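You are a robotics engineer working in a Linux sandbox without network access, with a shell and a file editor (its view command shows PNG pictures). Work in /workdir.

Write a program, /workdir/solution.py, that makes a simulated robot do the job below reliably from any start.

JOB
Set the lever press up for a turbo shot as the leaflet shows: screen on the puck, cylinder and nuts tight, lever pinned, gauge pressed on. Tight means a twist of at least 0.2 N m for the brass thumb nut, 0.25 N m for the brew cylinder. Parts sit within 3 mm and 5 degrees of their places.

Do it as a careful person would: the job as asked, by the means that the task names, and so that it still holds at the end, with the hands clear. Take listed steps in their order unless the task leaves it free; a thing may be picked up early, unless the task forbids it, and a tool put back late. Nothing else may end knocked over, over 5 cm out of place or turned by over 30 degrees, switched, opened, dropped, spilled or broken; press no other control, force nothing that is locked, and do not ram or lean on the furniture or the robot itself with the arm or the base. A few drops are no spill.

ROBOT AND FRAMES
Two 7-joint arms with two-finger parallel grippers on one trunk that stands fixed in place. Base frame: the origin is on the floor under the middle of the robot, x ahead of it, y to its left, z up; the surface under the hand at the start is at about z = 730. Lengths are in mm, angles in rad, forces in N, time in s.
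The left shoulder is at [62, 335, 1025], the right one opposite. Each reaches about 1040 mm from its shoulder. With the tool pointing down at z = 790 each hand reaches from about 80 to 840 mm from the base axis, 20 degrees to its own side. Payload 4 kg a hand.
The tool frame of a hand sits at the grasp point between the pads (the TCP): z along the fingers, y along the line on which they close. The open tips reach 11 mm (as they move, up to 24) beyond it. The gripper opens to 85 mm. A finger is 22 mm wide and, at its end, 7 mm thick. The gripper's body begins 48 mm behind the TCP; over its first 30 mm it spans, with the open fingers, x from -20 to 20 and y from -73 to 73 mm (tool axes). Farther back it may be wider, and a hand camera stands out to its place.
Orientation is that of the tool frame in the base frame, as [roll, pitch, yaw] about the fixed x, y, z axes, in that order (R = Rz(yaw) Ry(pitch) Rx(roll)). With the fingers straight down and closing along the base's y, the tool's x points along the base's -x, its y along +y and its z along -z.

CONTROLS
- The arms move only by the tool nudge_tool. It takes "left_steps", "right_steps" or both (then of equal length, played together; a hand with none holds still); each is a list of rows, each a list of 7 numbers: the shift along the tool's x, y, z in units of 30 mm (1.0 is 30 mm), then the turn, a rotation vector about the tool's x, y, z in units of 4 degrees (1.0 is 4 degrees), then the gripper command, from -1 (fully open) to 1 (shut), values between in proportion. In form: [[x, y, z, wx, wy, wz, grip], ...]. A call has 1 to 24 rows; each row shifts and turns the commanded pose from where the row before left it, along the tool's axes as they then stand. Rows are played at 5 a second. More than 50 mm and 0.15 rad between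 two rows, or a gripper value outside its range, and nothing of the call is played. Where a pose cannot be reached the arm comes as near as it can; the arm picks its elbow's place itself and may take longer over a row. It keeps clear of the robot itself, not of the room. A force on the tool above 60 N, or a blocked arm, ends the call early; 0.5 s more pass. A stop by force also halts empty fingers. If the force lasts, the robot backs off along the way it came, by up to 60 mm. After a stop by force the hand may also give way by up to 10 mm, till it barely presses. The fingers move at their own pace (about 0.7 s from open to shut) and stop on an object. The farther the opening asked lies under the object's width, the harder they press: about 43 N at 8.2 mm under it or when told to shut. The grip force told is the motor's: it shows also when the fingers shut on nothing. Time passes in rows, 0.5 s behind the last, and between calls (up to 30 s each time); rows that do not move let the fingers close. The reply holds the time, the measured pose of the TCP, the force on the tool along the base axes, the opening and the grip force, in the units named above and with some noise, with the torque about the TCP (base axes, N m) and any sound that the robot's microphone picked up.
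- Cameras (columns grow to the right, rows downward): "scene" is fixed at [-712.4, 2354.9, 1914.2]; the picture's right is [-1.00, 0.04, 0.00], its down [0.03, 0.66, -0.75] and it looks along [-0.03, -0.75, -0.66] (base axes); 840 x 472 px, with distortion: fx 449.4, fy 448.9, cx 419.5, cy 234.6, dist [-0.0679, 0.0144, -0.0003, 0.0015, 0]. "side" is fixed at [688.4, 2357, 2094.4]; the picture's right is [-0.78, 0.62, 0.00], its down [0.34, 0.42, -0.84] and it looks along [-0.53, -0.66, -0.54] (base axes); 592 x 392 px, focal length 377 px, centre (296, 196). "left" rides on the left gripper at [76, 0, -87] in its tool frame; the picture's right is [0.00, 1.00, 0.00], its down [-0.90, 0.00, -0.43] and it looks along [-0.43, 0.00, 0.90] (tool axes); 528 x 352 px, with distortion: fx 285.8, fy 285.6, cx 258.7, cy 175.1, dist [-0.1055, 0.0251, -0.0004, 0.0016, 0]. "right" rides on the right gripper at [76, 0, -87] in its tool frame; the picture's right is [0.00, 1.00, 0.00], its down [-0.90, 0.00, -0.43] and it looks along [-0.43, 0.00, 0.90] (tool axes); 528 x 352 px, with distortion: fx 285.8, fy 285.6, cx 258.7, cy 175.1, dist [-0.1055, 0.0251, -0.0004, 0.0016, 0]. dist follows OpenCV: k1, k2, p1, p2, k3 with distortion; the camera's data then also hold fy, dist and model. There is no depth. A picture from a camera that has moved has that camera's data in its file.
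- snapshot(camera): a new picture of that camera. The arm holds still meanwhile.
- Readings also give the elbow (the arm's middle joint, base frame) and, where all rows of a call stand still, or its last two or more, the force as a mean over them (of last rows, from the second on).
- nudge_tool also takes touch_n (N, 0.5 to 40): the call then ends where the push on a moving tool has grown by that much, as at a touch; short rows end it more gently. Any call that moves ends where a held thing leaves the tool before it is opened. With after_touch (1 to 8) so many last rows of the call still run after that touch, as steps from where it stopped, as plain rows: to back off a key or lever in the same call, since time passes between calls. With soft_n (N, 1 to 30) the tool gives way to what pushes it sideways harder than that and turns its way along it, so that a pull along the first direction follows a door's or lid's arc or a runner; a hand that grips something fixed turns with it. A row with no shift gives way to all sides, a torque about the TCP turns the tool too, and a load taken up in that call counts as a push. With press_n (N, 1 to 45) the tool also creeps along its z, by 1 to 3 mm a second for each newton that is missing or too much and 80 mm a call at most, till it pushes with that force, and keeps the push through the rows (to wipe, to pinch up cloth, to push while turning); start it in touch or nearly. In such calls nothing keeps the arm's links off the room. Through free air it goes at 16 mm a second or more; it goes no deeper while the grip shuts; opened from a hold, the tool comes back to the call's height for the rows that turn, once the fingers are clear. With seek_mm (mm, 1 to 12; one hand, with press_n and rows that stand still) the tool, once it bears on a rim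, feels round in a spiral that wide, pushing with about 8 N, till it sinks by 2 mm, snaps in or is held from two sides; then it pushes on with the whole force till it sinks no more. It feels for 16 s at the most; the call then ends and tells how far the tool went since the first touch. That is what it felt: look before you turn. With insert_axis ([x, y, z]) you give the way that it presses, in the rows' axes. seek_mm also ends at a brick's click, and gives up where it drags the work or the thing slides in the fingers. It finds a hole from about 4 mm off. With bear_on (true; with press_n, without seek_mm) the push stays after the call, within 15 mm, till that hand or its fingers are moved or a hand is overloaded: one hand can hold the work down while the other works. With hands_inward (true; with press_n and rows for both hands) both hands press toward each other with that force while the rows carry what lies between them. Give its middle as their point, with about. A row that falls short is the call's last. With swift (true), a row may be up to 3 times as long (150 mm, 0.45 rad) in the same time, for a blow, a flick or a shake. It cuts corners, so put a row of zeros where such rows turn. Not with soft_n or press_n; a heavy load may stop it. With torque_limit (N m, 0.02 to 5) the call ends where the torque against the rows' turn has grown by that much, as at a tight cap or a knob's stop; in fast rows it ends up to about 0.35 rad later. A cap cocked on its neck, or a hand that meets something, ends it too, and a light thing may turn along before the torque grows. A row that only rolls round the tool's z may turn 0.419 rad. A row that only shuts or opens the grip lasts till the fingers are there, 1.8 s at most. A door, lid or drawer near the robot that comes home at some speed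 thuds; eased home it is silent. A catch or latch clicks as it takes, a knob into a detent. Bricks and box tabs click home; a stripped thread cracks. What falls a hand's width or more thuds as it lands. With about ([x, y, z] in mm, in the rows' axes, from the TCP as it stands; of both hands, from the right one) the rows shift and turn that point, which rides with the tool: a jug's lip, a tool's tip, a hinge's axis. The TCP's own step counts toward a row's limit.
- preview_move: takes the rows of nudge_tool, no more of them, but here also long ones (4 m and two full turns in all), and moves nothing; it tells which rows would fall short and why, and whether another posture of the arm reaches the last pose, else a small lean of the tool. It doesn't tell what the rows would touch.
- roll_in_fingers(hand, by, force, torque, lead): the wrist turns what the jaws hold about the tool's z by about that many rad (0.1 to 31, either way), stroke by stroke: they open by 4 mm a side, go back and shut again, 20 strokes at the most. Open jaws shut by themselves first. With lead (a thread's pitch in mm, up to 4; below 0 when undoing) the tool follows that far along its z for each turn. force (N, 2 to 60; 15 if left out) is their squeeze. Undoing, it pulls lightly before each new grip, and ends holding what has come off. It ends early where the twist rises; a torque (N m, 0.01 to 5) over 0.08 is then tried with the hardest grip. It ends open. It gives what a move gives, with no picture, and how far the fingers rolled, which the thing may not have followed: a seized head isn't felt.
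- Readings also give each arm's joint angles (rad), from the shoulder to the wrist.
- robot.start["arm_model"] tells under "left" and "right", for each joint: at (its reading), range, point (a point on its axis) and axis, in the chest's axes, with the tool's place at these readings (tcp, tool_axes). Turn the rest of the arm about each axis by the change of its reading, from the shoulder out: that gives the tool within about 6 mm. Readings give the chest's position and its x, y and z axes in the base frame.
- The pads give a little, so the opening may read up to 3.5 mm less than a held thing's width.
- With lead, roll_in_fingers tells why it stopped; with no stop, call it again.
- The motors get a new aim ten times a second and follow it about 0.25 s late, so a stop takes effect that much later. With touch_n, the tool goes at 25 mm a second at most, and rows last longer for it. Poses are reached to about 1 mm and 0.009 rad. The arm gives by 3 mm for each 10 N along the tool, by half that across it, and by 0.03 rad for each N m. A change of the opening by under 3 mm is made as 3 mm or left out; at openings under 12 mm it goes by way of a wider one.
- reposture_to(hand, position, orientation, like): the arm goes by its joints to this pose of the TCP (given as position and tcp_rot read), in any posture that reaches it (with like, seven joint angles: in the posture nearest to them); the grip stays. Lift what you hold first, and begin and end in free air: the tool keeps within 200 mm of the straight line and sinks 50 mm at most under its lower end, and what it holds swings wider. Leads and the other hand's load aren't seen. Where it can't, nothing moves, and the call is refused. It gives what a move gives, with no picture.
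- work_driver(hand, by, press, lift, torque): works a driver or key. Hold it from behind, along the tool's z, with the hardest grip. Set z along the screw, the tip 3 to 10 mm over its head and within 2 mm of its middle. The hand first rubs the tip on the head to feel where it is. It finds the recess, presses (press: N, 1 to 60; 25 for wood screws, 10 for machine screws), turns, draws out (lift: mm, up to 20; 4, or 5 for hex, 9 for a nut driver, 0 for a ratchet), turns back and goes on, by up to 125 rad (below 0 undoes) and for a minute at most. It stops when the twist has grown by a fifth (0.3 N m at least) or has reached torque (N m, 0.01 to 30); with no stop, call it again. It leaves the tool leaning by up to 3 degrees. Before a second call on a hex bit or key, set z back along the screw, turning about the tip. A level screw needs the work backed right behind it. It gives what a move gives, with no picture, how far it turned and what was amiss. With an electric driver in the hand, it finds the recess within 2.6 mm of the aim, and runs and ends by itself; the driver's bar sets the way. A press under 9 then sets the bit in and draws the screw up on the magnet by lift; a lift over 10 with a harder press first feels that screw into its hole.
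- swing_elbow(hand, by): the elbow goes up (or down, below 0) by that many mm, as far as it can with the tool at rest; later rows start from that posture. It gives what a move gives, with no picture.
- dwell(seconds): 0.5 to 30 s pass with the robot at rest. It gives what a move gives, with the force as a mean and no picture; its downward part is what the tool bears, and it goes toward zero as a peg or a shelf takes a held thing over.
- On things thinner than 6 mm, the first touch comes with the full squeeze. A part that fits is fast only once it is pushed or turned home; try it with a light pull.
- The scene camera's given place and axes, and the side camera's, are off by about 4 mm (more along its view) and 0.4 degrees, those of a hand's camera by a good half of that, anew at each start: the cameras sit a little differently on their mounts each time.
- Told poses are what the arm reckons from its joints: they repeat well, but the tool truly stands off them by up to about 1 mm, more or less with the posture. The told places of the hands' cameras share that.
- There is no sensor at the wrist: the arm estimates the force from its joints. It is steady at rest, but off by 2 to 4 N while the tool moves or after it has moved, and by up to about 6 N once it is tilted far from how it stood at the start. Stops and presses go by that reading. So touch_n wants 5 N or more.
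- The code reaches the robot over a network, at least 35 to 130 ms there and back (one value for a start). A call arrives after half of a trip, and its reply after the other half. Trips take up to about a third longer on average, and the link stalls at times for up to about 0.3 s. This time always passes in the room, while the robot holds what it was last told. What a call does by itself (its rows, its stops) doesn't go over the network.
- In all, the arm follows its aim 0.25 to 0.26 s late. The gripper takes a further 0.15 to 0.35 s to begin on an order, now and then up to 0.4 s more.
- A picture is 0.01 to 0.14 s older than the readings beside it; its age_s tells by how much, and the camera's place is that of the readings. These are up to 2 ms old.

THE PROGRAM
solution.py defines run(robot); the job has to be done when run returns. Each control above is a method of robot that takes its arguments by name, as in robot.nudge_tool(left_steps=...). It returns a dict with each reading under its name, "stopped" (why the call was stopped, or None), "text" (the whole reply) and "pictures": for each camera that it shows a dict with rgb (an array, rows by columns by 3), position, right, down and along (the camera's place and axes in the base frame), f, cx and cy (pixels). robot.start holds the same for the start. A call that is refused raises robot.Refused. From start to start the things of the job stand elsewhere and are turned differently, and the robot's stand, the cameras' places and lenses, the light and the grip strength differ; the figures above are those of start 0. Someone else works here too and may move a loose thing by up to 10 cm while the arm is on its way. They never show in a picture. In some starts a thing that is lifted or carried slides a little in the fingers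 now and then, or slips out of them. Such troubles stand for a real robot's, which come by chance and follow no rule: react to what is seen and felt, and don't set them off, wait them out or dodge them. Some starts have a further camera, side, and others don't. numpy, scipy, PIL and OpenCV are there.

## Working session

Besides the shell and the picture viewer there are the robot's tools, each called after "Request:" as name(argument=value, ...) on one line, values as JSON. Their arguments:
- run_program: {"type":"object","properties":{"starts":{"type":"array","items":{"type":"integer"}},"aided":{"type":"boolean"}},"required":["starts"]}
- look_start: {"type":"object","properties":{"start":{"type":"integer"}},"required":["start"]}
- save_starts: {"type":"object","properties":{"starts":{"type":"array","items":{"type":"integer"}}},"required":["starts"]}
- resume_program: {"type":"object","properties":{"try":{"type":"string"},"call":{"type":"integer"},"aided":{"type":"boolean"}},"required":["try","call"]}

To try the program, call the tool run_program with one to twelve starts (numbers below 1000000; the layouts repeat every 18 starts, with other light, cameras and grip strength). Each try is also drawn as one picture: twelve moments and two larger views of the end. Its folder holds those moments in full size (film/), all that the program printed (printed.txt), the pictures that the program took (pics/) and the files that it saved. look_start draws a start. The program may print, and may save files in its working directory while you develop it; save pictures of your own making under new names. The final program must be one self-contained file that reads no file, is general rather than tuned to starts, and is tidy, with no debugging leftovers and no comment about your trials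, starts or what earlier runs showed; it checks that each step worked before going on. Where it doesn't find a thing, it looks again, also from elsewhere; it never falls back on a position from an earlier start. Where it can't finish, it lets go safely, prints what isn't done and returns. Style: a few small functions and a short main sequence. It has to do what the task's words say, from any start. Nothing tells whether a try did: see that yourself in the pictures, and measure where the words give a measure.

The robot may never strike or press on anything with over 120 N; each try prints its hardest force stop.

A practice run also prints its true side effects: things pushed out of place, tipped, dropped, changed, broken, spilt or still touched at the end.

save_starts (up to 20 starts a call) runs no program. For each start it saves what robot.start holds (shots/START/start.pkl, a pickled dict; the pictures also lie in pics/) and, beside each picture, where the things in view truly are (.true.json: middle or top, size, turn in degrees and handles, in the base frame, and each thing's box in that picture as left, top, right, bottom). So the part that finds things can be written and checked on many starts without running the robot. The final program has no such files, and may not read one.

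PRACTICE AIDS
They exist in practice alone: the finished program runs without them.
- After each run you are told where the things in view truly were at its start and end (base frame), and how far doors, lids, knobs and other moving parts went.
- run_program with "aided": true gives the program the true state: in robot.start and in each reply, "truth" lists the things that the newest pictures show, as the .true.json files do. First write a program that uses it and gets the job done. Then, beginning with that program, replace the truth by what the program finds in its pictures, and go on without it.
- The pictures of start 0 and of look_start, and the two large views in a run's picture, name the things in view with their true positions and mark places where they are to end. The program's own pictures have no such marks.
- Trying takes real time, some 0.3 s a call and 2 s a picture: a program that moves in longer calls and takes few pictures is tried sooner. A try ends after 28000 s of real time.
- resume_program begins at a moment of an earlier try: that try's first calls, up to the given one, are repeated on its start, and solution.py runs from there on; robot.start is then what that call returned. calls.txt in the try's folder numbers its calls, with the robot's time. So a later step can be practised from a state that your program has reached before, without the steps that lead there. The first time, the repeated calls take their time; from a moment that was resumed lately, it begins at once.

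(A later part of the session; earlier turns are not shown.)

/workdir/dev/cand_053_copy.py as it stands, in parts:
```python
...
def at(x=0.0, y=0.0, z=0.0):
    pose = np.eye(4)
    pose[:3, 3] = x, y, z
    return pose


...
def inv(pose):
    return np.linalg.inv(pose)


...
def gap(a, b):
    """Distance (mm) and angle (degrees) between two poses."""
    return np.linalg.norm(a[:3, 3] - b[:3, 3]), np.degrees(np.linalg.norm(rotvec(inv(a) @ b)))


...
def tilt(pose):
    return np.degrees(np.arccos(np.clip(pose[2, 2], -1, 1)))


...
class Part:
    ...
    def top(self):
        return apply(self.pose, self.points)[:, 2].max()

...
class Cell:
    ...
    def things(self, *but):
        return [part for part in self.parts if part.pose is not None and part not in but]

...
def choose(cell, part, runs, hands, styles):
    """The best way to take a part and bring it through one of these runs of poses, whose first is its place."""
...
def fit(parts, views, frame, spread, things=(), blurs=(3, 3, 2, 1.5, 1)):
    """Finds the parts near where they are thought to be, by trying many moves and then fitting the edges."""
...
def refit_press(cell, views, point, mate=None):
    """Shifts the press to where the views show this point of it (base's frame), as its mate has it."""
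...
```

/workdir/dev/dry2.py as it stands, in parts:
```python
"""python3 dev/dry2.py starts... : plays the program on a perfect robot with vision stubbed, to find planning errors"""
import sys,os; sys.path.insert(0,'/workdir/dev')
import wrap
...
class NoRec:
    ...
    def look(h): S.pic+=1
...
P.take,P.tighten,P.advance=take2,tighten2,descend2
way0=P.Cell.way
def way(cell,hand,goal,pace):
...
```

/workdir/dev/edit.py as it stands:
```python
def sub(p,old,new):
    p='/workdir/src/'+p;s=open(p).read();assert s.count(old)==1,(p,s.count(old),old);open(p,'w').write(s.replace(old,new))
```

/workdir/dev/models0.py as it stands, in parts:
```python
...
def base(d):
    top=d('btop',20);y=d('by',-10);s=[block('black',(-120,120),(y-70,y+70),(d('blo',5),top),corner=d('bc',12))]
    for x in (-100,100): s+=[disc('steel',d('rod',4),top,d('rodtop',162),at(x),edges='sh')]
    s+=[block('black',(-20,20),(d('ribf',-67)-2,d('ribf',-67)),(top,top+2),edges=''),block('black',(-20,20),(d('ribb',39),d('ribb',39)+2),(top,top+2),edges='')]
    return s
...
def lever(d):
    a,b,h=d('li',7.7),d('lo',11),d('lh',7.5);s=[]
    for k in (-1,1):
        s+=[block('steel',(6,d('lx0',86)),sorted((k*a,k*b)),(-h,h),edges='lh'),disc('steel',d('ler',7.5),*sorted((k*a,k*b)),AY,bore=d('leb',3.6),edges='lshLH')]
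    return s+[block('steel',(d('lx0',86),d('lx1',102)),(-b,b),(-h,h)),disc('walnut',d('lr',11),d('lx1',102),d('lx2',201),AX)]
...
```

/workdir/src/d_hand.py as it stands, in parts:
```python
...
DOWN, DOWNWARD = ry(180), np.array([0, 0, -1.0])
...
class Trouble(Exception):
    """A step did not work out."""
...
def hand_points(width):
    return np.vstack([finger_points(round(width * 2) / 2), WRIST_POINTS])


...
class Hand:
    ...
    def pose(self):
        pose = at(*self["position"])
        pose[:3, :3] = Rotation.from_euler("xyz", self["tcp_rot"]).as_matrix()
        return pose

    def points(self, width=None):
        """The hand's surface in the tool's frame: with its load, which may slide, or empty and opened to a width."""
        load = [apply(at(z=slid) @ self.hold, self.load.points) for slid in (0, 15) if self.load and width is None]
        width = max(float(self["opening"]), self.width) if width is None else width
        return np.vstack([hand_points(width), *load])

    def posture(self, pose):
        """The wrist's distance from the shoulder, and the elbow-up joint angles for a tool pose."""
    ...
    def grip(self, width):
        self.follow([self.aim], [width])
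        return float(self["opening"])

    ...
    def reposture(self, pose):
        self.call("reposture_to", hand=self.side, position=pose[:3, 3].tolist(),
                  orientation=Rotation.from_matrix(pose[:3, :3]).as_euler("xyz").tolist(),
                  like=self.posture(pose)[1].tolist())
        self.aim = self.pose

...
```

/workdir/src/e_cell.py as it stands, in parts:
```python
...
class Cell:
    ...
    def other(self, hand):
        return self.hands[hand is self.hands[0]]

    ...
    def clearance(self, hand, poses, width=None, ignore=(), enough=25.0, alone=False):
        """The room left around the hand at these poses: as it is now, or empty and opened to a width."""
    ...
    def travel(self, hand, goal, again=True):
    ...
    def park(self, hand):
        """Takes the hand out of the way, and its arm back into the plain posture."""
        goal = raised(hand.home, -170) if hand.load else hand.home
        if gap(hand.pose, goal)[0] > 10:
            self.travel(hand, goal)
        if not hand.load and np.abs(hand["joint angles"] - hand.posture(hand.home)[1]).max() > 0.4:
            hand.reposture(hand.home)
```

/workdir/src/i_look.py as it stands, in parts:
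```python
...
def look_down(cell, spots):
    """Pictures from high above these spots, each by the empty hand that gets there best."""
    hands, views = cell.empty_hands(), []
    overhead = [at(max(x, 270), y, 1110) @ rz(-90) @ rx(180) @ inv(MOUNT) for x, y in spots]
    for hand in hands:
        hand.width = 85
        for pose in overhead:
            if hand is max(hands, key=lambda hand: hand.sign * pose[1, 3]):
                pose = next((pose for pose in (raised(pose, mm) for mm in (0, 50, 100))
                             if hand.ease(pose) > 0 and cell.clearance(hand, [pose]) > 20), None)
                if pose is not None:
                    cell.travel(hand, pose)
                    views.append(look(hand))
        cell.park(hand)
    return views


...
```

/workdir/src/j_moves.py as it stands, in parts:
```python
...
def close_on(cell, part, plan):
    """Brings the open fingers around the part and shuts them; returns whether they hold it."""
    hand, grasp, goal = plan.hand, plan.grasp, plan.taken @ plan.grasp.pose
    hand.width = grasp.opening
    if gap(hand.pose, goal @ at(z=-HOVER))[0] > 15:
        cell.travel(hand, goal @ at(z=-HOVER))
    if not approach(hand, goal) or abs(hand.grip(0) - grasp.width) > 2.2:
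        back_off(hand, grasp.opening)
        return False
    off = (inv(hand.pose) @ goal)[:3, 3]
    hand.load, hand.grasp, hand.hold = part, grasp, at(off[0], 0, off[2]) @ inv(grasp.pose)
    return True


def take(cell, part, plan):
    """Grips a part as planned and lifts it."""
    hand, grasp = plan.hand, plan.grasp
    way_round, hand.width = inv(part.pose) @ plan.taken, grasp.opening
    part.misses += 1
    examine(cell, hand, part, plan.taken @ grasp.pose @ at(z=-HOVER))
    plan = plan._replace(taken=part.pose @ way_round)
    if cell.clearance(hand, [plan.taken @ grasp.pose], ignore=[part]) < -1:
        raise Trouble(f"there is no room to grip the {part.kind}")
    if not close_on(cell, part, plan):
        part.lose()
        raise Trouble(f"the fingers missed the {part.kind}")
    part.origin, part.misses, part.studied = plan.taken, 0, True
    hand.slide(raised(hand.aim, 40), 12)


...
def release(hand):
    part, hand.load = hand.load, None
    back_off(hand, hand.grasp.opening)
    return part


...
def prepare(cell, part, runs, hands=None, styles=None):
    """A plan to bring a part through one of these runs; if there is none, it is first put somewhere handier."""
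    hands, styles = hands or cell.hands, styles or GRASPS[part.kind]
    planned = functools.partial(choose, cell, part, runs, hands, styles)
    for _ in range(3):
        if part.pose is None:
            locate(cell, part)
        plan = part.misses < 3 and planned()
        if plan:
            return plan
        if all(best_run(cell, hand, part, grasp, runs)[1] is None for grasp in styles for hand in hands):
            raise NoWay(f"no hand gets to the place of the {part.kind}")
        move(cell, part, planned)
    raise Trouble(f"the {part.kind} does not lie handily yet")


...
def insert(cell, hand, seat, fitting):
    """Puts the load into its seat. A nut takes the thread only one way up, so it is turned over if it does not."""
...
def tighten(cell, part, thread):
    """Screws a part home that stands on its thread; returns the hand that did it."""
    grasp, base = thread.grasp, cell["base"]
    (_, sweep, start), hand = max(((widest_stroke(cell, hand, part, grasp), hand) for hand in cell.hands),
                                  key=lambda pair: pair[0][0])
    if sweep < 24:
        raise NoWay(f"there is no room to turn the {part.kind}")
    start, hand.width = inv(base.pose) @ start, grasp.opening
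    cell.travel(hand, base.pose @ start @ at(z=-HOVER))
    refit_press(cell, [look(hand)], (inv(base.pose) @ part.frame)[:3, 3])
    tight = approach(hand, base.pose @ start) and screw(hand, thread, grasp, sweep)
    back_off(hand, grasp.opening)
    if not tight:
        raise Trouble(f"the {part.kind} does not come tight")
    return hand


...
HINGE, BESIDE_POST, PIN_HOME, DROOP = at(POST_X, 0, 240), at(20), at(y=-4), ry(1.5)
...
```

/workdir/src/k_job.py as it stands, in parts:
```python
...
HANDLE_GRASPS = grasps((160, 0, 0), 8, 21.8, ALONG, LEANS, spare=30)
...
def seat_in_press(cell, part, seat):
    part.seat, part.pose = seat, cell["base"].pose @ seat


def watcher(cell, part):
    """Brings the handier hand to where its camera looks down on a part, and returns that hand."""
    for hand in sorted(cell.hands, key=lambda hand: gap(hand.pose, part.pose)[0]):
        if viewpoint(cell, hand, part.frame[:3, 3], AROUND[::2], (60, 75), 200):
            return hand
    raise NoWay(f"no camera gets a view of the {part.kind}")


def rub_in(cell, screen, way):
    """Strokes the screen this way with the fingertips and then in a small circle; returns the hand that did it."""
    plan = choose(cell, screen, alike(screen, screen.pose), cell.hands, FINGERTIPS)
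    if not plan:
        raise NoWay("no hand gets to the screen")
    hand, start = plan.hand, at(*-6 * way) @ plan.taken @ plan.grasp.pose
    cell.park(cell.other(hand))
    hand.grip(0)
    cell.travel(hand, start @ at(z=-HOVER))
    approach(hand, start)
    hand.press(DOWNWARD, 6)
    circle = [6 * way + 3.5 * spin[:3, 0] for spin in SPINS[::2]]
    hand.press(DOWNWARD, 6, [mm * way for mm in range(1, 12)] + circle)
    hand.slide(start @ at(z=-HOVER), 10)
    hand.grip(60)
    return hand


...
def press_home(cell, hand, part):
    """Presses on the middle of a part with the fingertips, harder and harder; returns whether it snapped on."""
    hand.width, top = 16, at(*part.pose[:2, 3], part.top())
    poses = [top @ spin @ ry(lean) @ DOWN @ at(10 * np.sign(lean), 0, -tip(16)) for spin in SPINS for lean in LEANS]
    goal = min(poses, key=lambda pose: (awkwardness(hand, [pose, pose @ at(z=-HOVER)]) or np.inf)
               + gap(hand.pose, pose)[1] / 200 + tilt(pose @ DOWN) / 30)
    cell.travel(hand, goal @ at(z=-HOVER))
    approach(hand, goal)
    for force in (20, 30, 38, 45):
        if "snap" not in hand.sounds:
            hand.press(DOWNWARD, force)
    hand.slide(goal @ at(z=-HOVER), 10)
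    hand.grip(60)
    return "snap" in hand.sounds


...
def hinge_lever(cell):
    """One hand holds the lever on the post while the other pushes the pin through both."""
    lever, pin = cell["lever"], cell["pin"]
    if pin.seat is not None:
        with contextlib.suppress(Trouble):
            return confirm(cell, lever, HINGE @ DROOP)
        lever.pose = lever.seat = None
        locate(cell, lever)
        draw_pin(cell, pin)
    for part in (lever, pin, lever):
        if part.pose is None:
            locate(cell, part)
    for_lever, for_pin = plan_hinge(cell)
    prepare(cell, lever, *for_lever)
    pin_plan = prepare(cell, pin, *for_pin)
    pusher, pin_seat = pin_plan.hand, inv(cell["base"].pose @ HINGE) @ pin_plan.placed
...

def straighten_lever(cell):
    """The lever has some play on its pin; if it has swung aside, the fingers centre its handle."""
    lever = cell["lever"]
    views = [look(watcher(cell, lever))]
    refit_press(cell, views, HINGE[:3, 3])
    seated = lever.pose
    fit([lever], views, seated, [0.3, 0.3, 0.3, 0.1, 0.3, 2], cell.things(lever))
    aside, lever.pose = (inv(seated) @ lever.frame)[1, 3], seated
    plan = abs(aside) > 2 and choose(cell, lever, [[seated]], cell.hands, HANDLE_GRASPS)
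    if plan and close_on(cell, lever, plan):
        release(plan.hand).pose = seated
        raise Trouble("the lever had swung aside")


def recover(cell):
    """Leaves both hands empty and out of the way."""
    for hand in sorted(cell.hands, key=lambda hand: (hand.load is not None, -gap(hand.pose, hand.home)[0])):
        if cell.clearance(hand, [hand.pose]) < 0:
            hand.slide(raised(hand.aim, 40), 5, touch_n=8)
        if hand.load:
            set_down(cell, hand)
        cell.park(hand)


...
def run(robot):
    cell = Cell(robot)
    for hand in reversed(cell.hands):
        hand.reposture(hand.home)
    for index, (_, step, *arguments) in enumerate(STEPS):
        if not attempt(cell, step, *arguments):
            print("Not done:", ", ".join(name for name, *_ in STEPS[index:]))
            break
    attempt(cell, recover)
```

View /workdir/v/a.png

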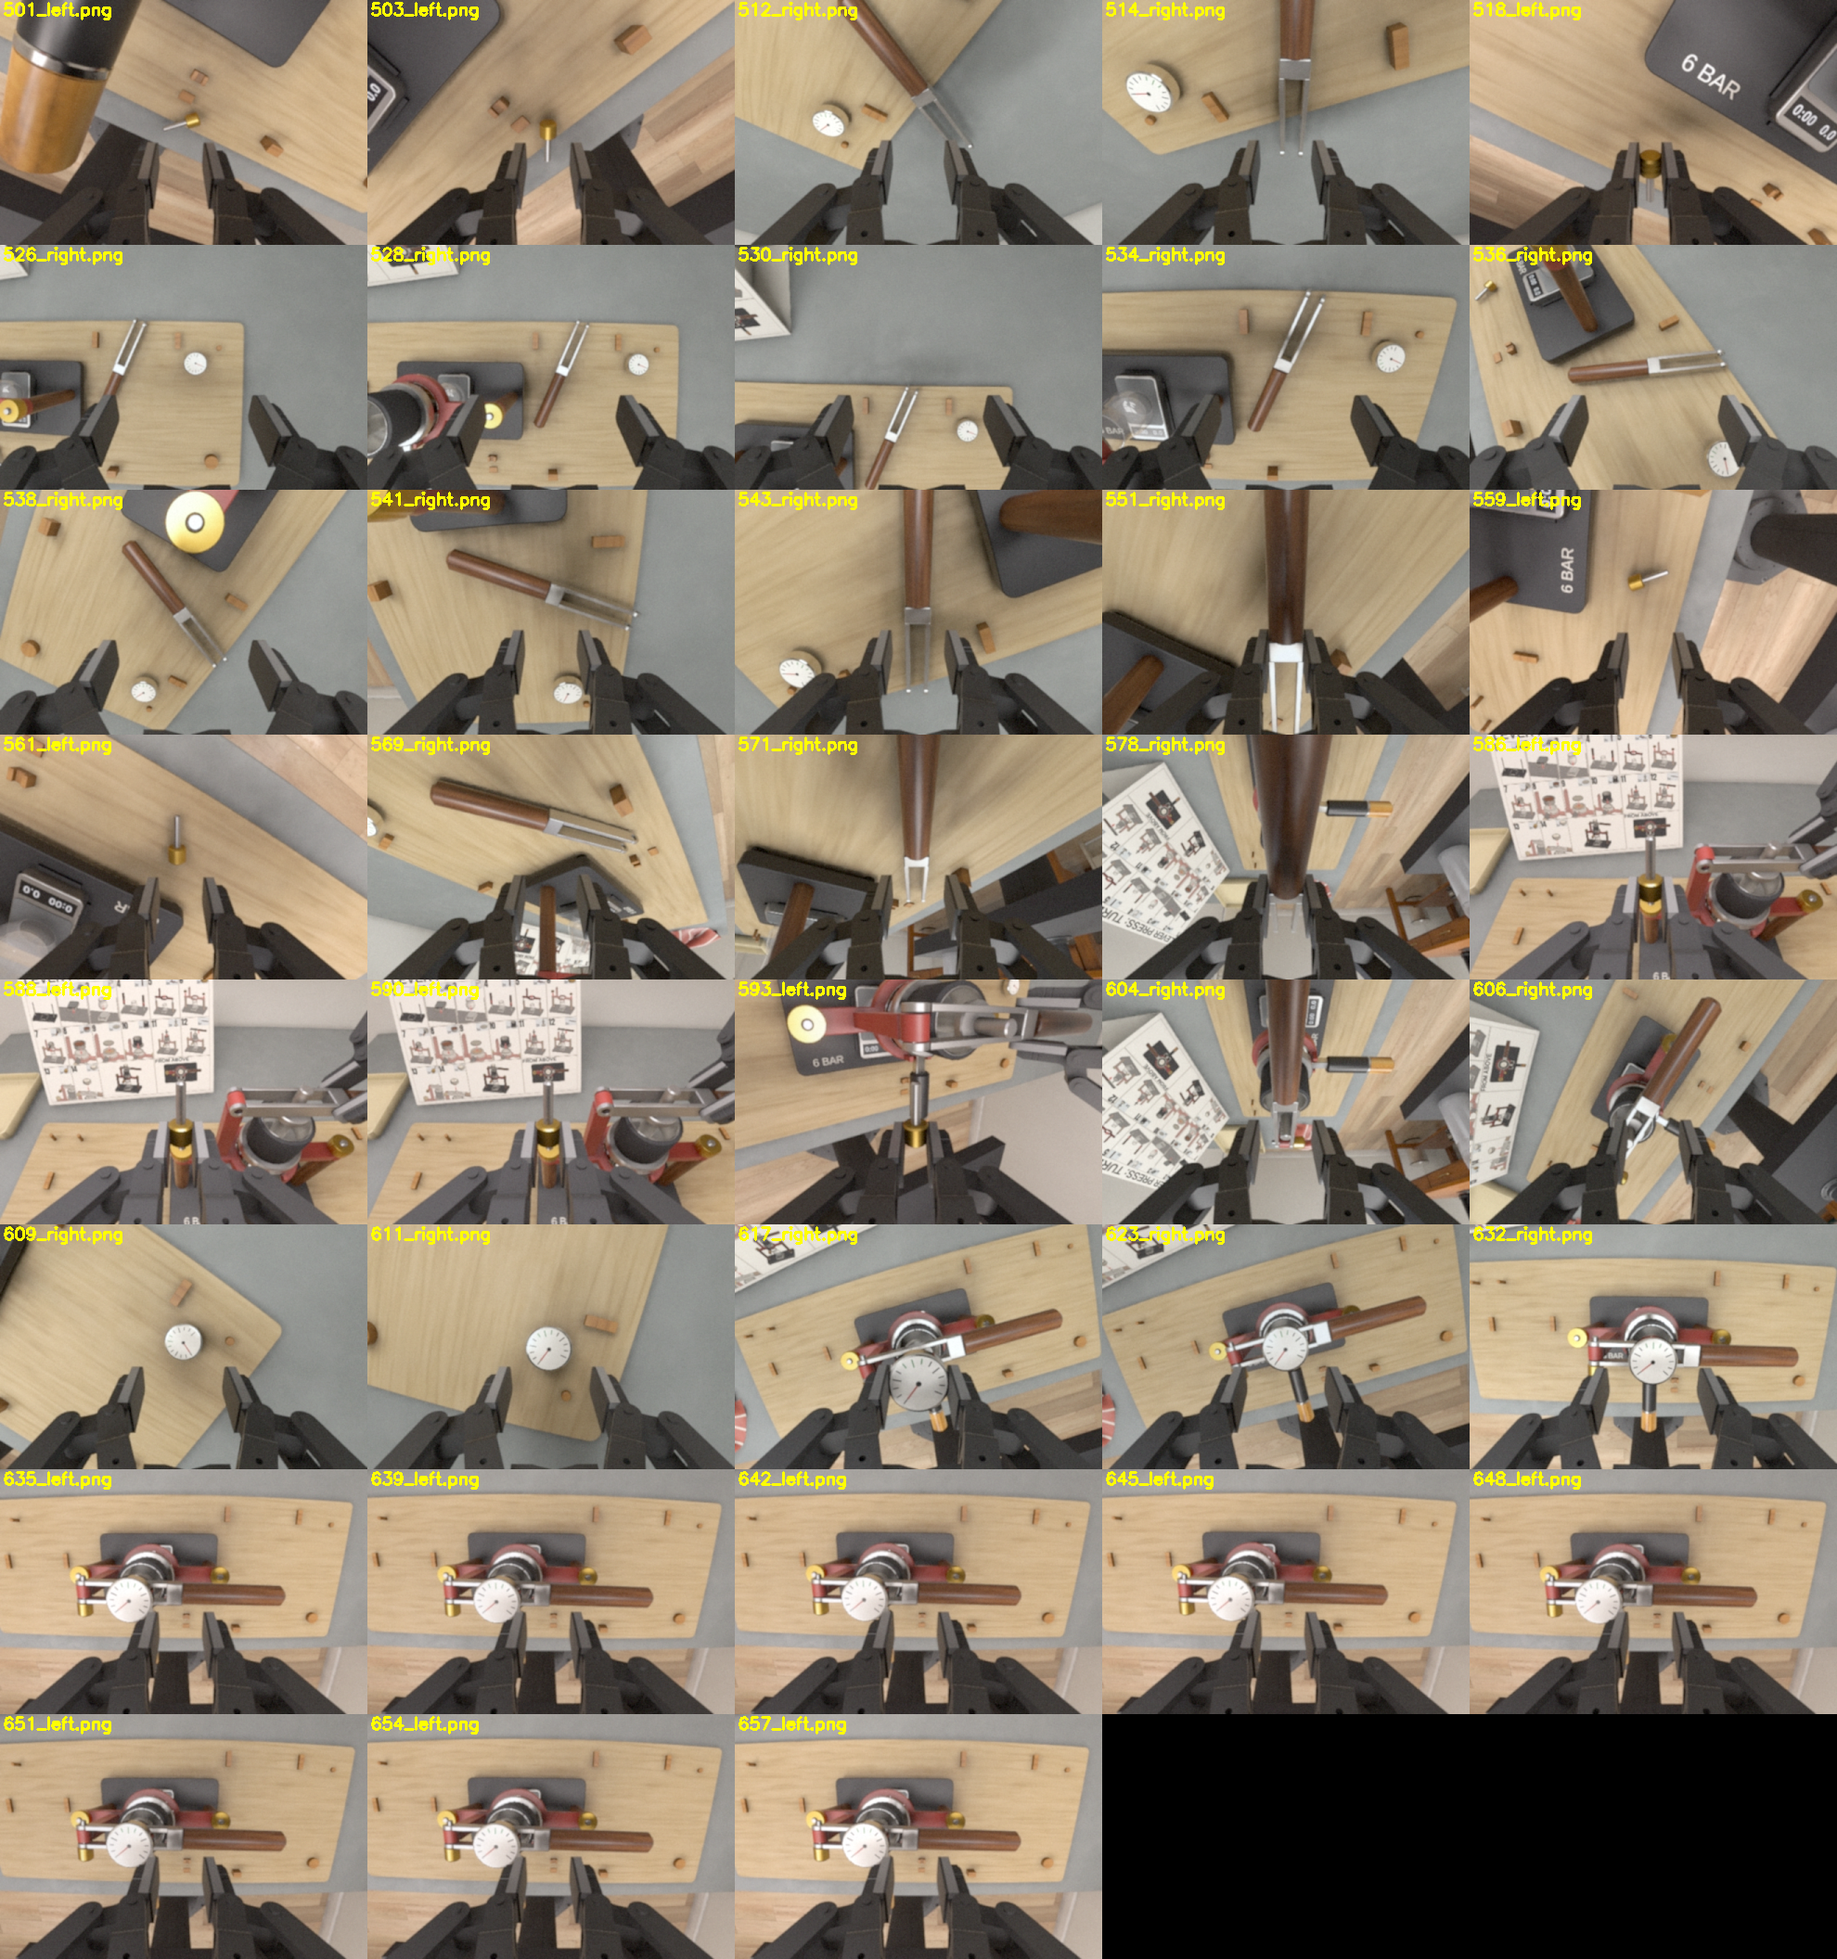

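```bash
cd /workdir; cat dev/edit.py; grep -n "def park" -A8 src/e_cell.py; cat > /tmp/ed.py <<'E'
import sys; sys.path.insert(0,'/workdir/dev')
def sub(f,a,b,n=1):
    p='/workdir/src/'+f;s=open(p).read();assert s.count(a)==n,(f,a,s.count(a));open(p,'w').write(s.replace(a,b))
sub('d_hand.py','''        width = max(float(self["opening"]), self.width) if width is None else width
        return np.vstack([hand_points(width), *load])''','''        return np.vstack([hand_points(float(self["opening"]) if width is None else width), *load])''')
sub('e_cell.py','''            hand.reposture(hand.home)
''' if 0 else '''        if not hand.load and np.abs(hand["joint angles"] - hand.posture(hand.home)[1]).max() > 0.4:
            hand.reposture(hand.home)
''','''        if not hand.load and np.abs(hand["joint angles"] - hand.posture(hand.home)[1]).max() > 0.4:
            hand.reposture(hand.home)

    def set_fingers(self, hand, width):
        """Opens or shuts the empty fingers where they have room for it, as a way is planned for one width only."""
        if abs(hand["opening"] - width) > 4:
            if min(self.clearance(hand, [hand.aim], w) for w in np.linspace(width, hand["opening"], 4)[:-1]) < 4:
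                self.park(hand)
            hand.grip(width)
        hand.width = width
''')
sub('i_look.py','        hand.width = 85\n','        cell.set_fingers(hand, 85)\n',2)
sub('j_moves.py','    hand.width = grasp.opening\n','    cell.set_fingers(hand, grasp.opening)\n')
sub('j_moves.py','''    hand, grasp = plan.hand, plan.grasp
    way_round, hand.width = inv(part.pose) @ plan.taken, grasp.opening
    part.misses += 1
''','''    hand, grasp, way_round = plan.hand, plan.grasp, inv(part.pose) @ plan.taken
    part.misses += 1
    cell.set_fingers(hand, grasp.opening)
''')
sub('j_moves.py','''    start, hand.width = inv(base.pose) @ start, grasp.opening
''','''    start = inv(base.pose) @ start
    cell.set_fingers(hand, grasp.opening)
''')
sub('k_job.py','''    hand.width, top = 16, at(*part.pose[:2, 3], part.top())
''','''    top = at(*part.pose[:2, 3], part.top())
''')
sub('k_job.py','''               + gap(hand.pose, pose)[1] / 200 + tilt(pose @ DOWN) / 30)
''','''               + gap(hand.pose, pose)[1] / 200 + tilt(pose @ DOWN) / 30)
    cell.set_fingers(hand, 16)
''')
sub('k_job.py','''    hand.grip(0)
    cell.travel(hand, start''','''    cell.set_fingers(hand, 0)
    cell.travel(hand, start''')
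sub('k_job.py','''        lever.pose = lever.seat = None
        locate''','''        recover(cell)
        lever.pose = lever.seat = None
        locate''')
sub('k_job.py','''    if plan and close_on(cell, lever, plan):
        release(plan.hand).pose = seated
        raise Trouble("the lever had swung aside")
''','''    if plan:
        cell.park(cell.other(plan.hand))
        if close_on(cell, lever, plan):
            release(plan.hand).pose = seated
        raise Trouble("the lever had swung aside")
''')
E
cp -r src /tmp/src_058; python3 /tmp/ed.py && diff -r /tmp/src_058 src -x __pycache__ | grep '^[<>]' | wc -l; ls /tmp/found*.pkl | tr '\n' ' '; nproc; cat dev/par.sh
```

```text
def sub(p,old,new):
    p='/workdir/src/'+p;s=open(p).read();assert s.count(old)==1,(p,s.count(old),old);open(p,'w').write(s.replace(old,new))
129:    def park(self, hand):
130-        """Takes the hand out of the way, and its arm back into the plain posture."""
131-        goal = raised(hand.home, -170) if hand.load else hand.home
132-        if gap(hand.pose, goal)[0] > 10:
133-            self.travel(hand, goal)
134-        if not hand.load and np.abs(hand["joint angles"] - hand.posture(hand.home)[1]).max() > 0.4:
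135-            hand.reposture(hand.home)
36
/tmp/found0.pkl /tmp/found1.pkl /tmp/found10.pkl /tmp/found11.pkl /tmp/found12.pkl /tmp/found13.pkl /tmp/found14.pkl /tmp/found15.pkl /tmp/found16.pkl /tmp/found2.pkl /tmp/found3.pkl /tmp/found4.pkl /tmp/found5.pkl /tmp/found6.pkl /tmp/found7.pkl /tmp/found71.pkl /tmp/found8.pkl /tmp/found9.pkl 2
#!/bin/bash
# par.sh script args... : splits the args over two processes
export OPENBLAS_NUM_THREADS=1; ulimit -v 1900000; s=$1; shift; a=("$@"); n=$(( (${#a[@]}+1)/2 ))
timeout 570 python3 $s "${a[@]:0:$n}" > /tmp/o1 2>&1 &
timeout 570 python3 $s "${a[@]:$n}" > /tmp/o2 2>&1; wait; cat /tmp/o1 /tmp/o2
```

```bash
cd /workdir; python3 - <<'E'
p='/workdir/src/k_job.py';s=open(p).read()
a=s.index('def straighten_lever');b=s.index('def recover')
s=s[:a]+'''def swing(cell, lever):
    """How far the middle of the pinned lever lies beside its place."""
    views = [look(watcher(cell, lever))]
    refit_press(cell, views, HINGE[:3, 3])
    seated = lever.pose
    fit([lever], views, seated, [0.3, 0.3, 0.3, 0.1, 0.3, 2], cell.things(lever))
    aside, lever.pose = (inv(seated) @ lever.frame)[1, 3], seated
    return abs(aside)


def straighten_lever(cell):
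    """The lever has some play on its pin; if it has swung aside, the fingers centre its handle."""
    lever = cell["lever"]
    plan = swing(cell, lever) > 2 and choose(cell, lever, [[lever.pose]], cell.hands, HANDLE_GRASPS)
    if plan:
        cell.park(cell.other(plan.hand))
        if close_on(cell, lever, plan):
            seat_in_press(cell, release(plan.hand), lever.seat)
        if swing(cell, lever) > 3:
            raise Trouble("the lever has swung aside")


'''+s[b:]
open(p,'w').write(s)
E
cat dev/build.sh; cat >> dev/dry2.py <<'E'
E
sed -i 's/^way0=P.Cell.way/if os.environ.get("SWING"):\n    sw=P.swing;P.swing=lambda c,l:(sw(c,l),2.5)[1]\nsf=P.Cell.set_fingers\ndef sf2(c,h,w):\n    a=h.aim;o=float(h["opening"]);sf(c,h,w)\n    if P.gap(a,h.aim)[0]>5: print("   parked for fingers",S.step,o,w)\nP.Cell.set_fingers=sf2\nway0=P.Cell.way/' dev/dry2.py; time SWING=1 bash dev/par.sh dev/dry2.py 0 13 16 3 7 10 2>&1 | grep -v " plan " | cut -c1-170
```

```text
#!/bin/bash
# builds the self-contained solution.py from src/
cd /workdir; cat src/*.py > solution.py; python3 -c "import ast;ast.parse(open('solution.py').read())" && wc -l solution.py
#### start 0
389  654 hinge lever left [100.  -0.  17.] 0.9 pin cost 0.0 lean 15 room 41 cpu 1.3
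   way 1.7s 54 rows [550. -63. 805.] [ 253.  149. 1058.]
   way 2.2s 32 rows [ 420. -560.  910.] [382. 208. 998.]
calls 456 t 791 pics 80 way cpu 15
#### start 13
 87  173 improvise nut tilt 19 ('right', np.float64(1.3), 27.5, 'lean 10->28') cpu 5
   way 2.8s 37 rows [324. 246. 810.] [ 420. -560. 1080.]
104  211 set down nut [339. 270. 747.] cpu 4
405  693 hinge lever right [95. -0. 17.] 1.0 pin cost 0.3 lean 45 room 57 cpu 2.0
calls 471 t 822 pics 84 way cpu 15
#### start 16
233  378 set down nut [469.  79. 747.] cpu 1
404  682 hinge lever right [95. -0. 17.] 1.0 pin cost 0.0 lean 60 room 66 cpu 1.7
   way 2.8s 41 rows [ 548.  102. 1005.] [540.  72. 989.]
calls 475 t 831 pics 84 way cpu 13
#### start 3
   way 1.7s 27 rows [ 420. -560. 1080.] [541. 146. 856.]
308  515 set down pin [422.  87. 748.] cpu 1
404  683 hinge lever right [100.  -0.  17.] 0.9 pin cost 0.3 lean 30 room 56 cpu 3.1
404  683 improvise lever tilt 28 ('right', np.float64(2.1), 22, 'lean 2->27') cpu 7
418  707 set down lever [ 477. -274.  751.] cpu 1
calls 481 t 828 pics 87 way cpu 14
#### start 7
310  513 set down pin [377.  84. 748.] cpu 0
406  689 hinge lever right [100.  -0.  17.] 0.9 pin cost 0.3 lean 30 room 56 cpu 2.3
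406  689 improvise pin tilt 0 ('right', np.float64(1.8), 42, 'lean 1->1') cpu 7
420  713 set down pin [378. 114. 748.] cpu 1
calls 486 t 843 pics 87 way cpu 11
#### start 10
390  663 hinge lever left [90. -0. 16.] 1.0 pin cost 0.3 lean 45 room 29 cpu 1.4
calls 458 t 795 pics 81 way cpu 10
real	1m11.047s
user	2m11.898s
sys	0m3.637s
```

```bash
cd /workdir; bash dev/par.sh dev/dry2.py 1 2 4 5 6 8 9 11 12 14 15 71 2>&1 | grep -v " plan \| way .*rows\| hinge " | cut -c1-150; bash dev/build.sh; cp solution.py dev/cand_059.py; awk 'length>120' solution.py | wc -l; python3 -m pyflakes solution.py 2>&1 | head; df -h /workdir | tail -1
```

```text
#### start 1
308  515 set down pin [329.  81. 748.] cpu 1
404  684 improvise pin tilt 0 ('right', np.float64(1.8), 42, 'lean 0->0') cpu 9
418  710 set down pin [329.  81. 748.] cpu 1
calls 475 t 827 pics 86 way cpu 15
#### start 2
calls 448 t 764 pics 80 way cpu 9
#### start 4
390  664 improvise pin tilt 0 ('left', np.float64(1.9), 42, 'lean 0->0') cpu 7
405  694 set down pin [ 456. -162.  748.] cpu 1
calls 464 t 816 pics 83 way cpu 14
#### start 5
218  347 improvise nut tilt 34 ('left', np.float64(1.8), 27.5, 'lean 11->32') cpu 5
232  378 set down nut [429. 111. 747.] cpu 1
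323  541 set down pin [370.  20. 748.] cpu 0
419  708 improvise pin tilt 0 ('left', np.float64(2.1), 42, 'lean 1->1') cpu 7
432  729 set down pin [370.  50. 748.] cpu 1
calls 490 t 849 pics 88 way cpu 11
#### start 6
388  650 improvise pin tilt 0 ('left', np.float64(3.4), 42, 'lean 1->1') cpu 7
402  679 set down pin [453. 164. 748.] cpu 1
calls 461 t 793 pics 83 way cpu 11
#### start 8
calls 446 t 767 pics 80 way cpu 12
#### start 9
390  654 improvise lever tilt 15 ('right', np.float64(6.7), 22, 'lean 4->19') cpu 6
404  683 set down lever [ 480. -139.  751.] cpu 1
404  683 improvise pin tilt 0 ('right', np.float64(2.5), 42, 'lean 4->4') cpu 9
418  710 set down pin [411. 129. 748.] cpu 1
calls 477 t 829 pics 86 way cpu 12
#### start 11
218  348 improvise nut tilt 39 ('left', np.float64(1.6), 27.5, 'lean 4->39') cpu 5
234  379 set down nut [420. 200. 747.] cpu 1
calls 466 t 806 pics 83 way cpu 14
#### start 12
 87  171 improvise nut tilt 26 ('right', np.float64(1.5), 27.5, 'lean 12->24') cpu 5
102  200 set down nut [535. 191. 747.] cpu 2
calls 460 t 796 pics 82 way cpu 13
#### start 14
217  349 improvise nut tilt 4 ('left', np.float64(2.4), 27.5, 'lean 4->0') cpu 6
231  377 set down nut [421.  77. 747.] cpu 1
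415  704 set down pin [420.  47. 748.] cpu 1
calls 473 t 816 pics 86 way cpu 10
#### start 15
411  704 set down lever [ 480. -240.  751.] cpu 1
calls 474 t 837 pics 83 way cpu 15
#### start 71
387  645 improvise pin tilt 0 ('right', np.float64(1.8), 42, 'lean 0->0') cpu 7
402  679 set down pin [435.  72. 746.] cpu 1
calls 460 t 796 pics 83 way cpu 11
2123 solution.py
0
python3.13: No module named pyflakes
/dev/vda        252G  8.9G   73G  11% /
```

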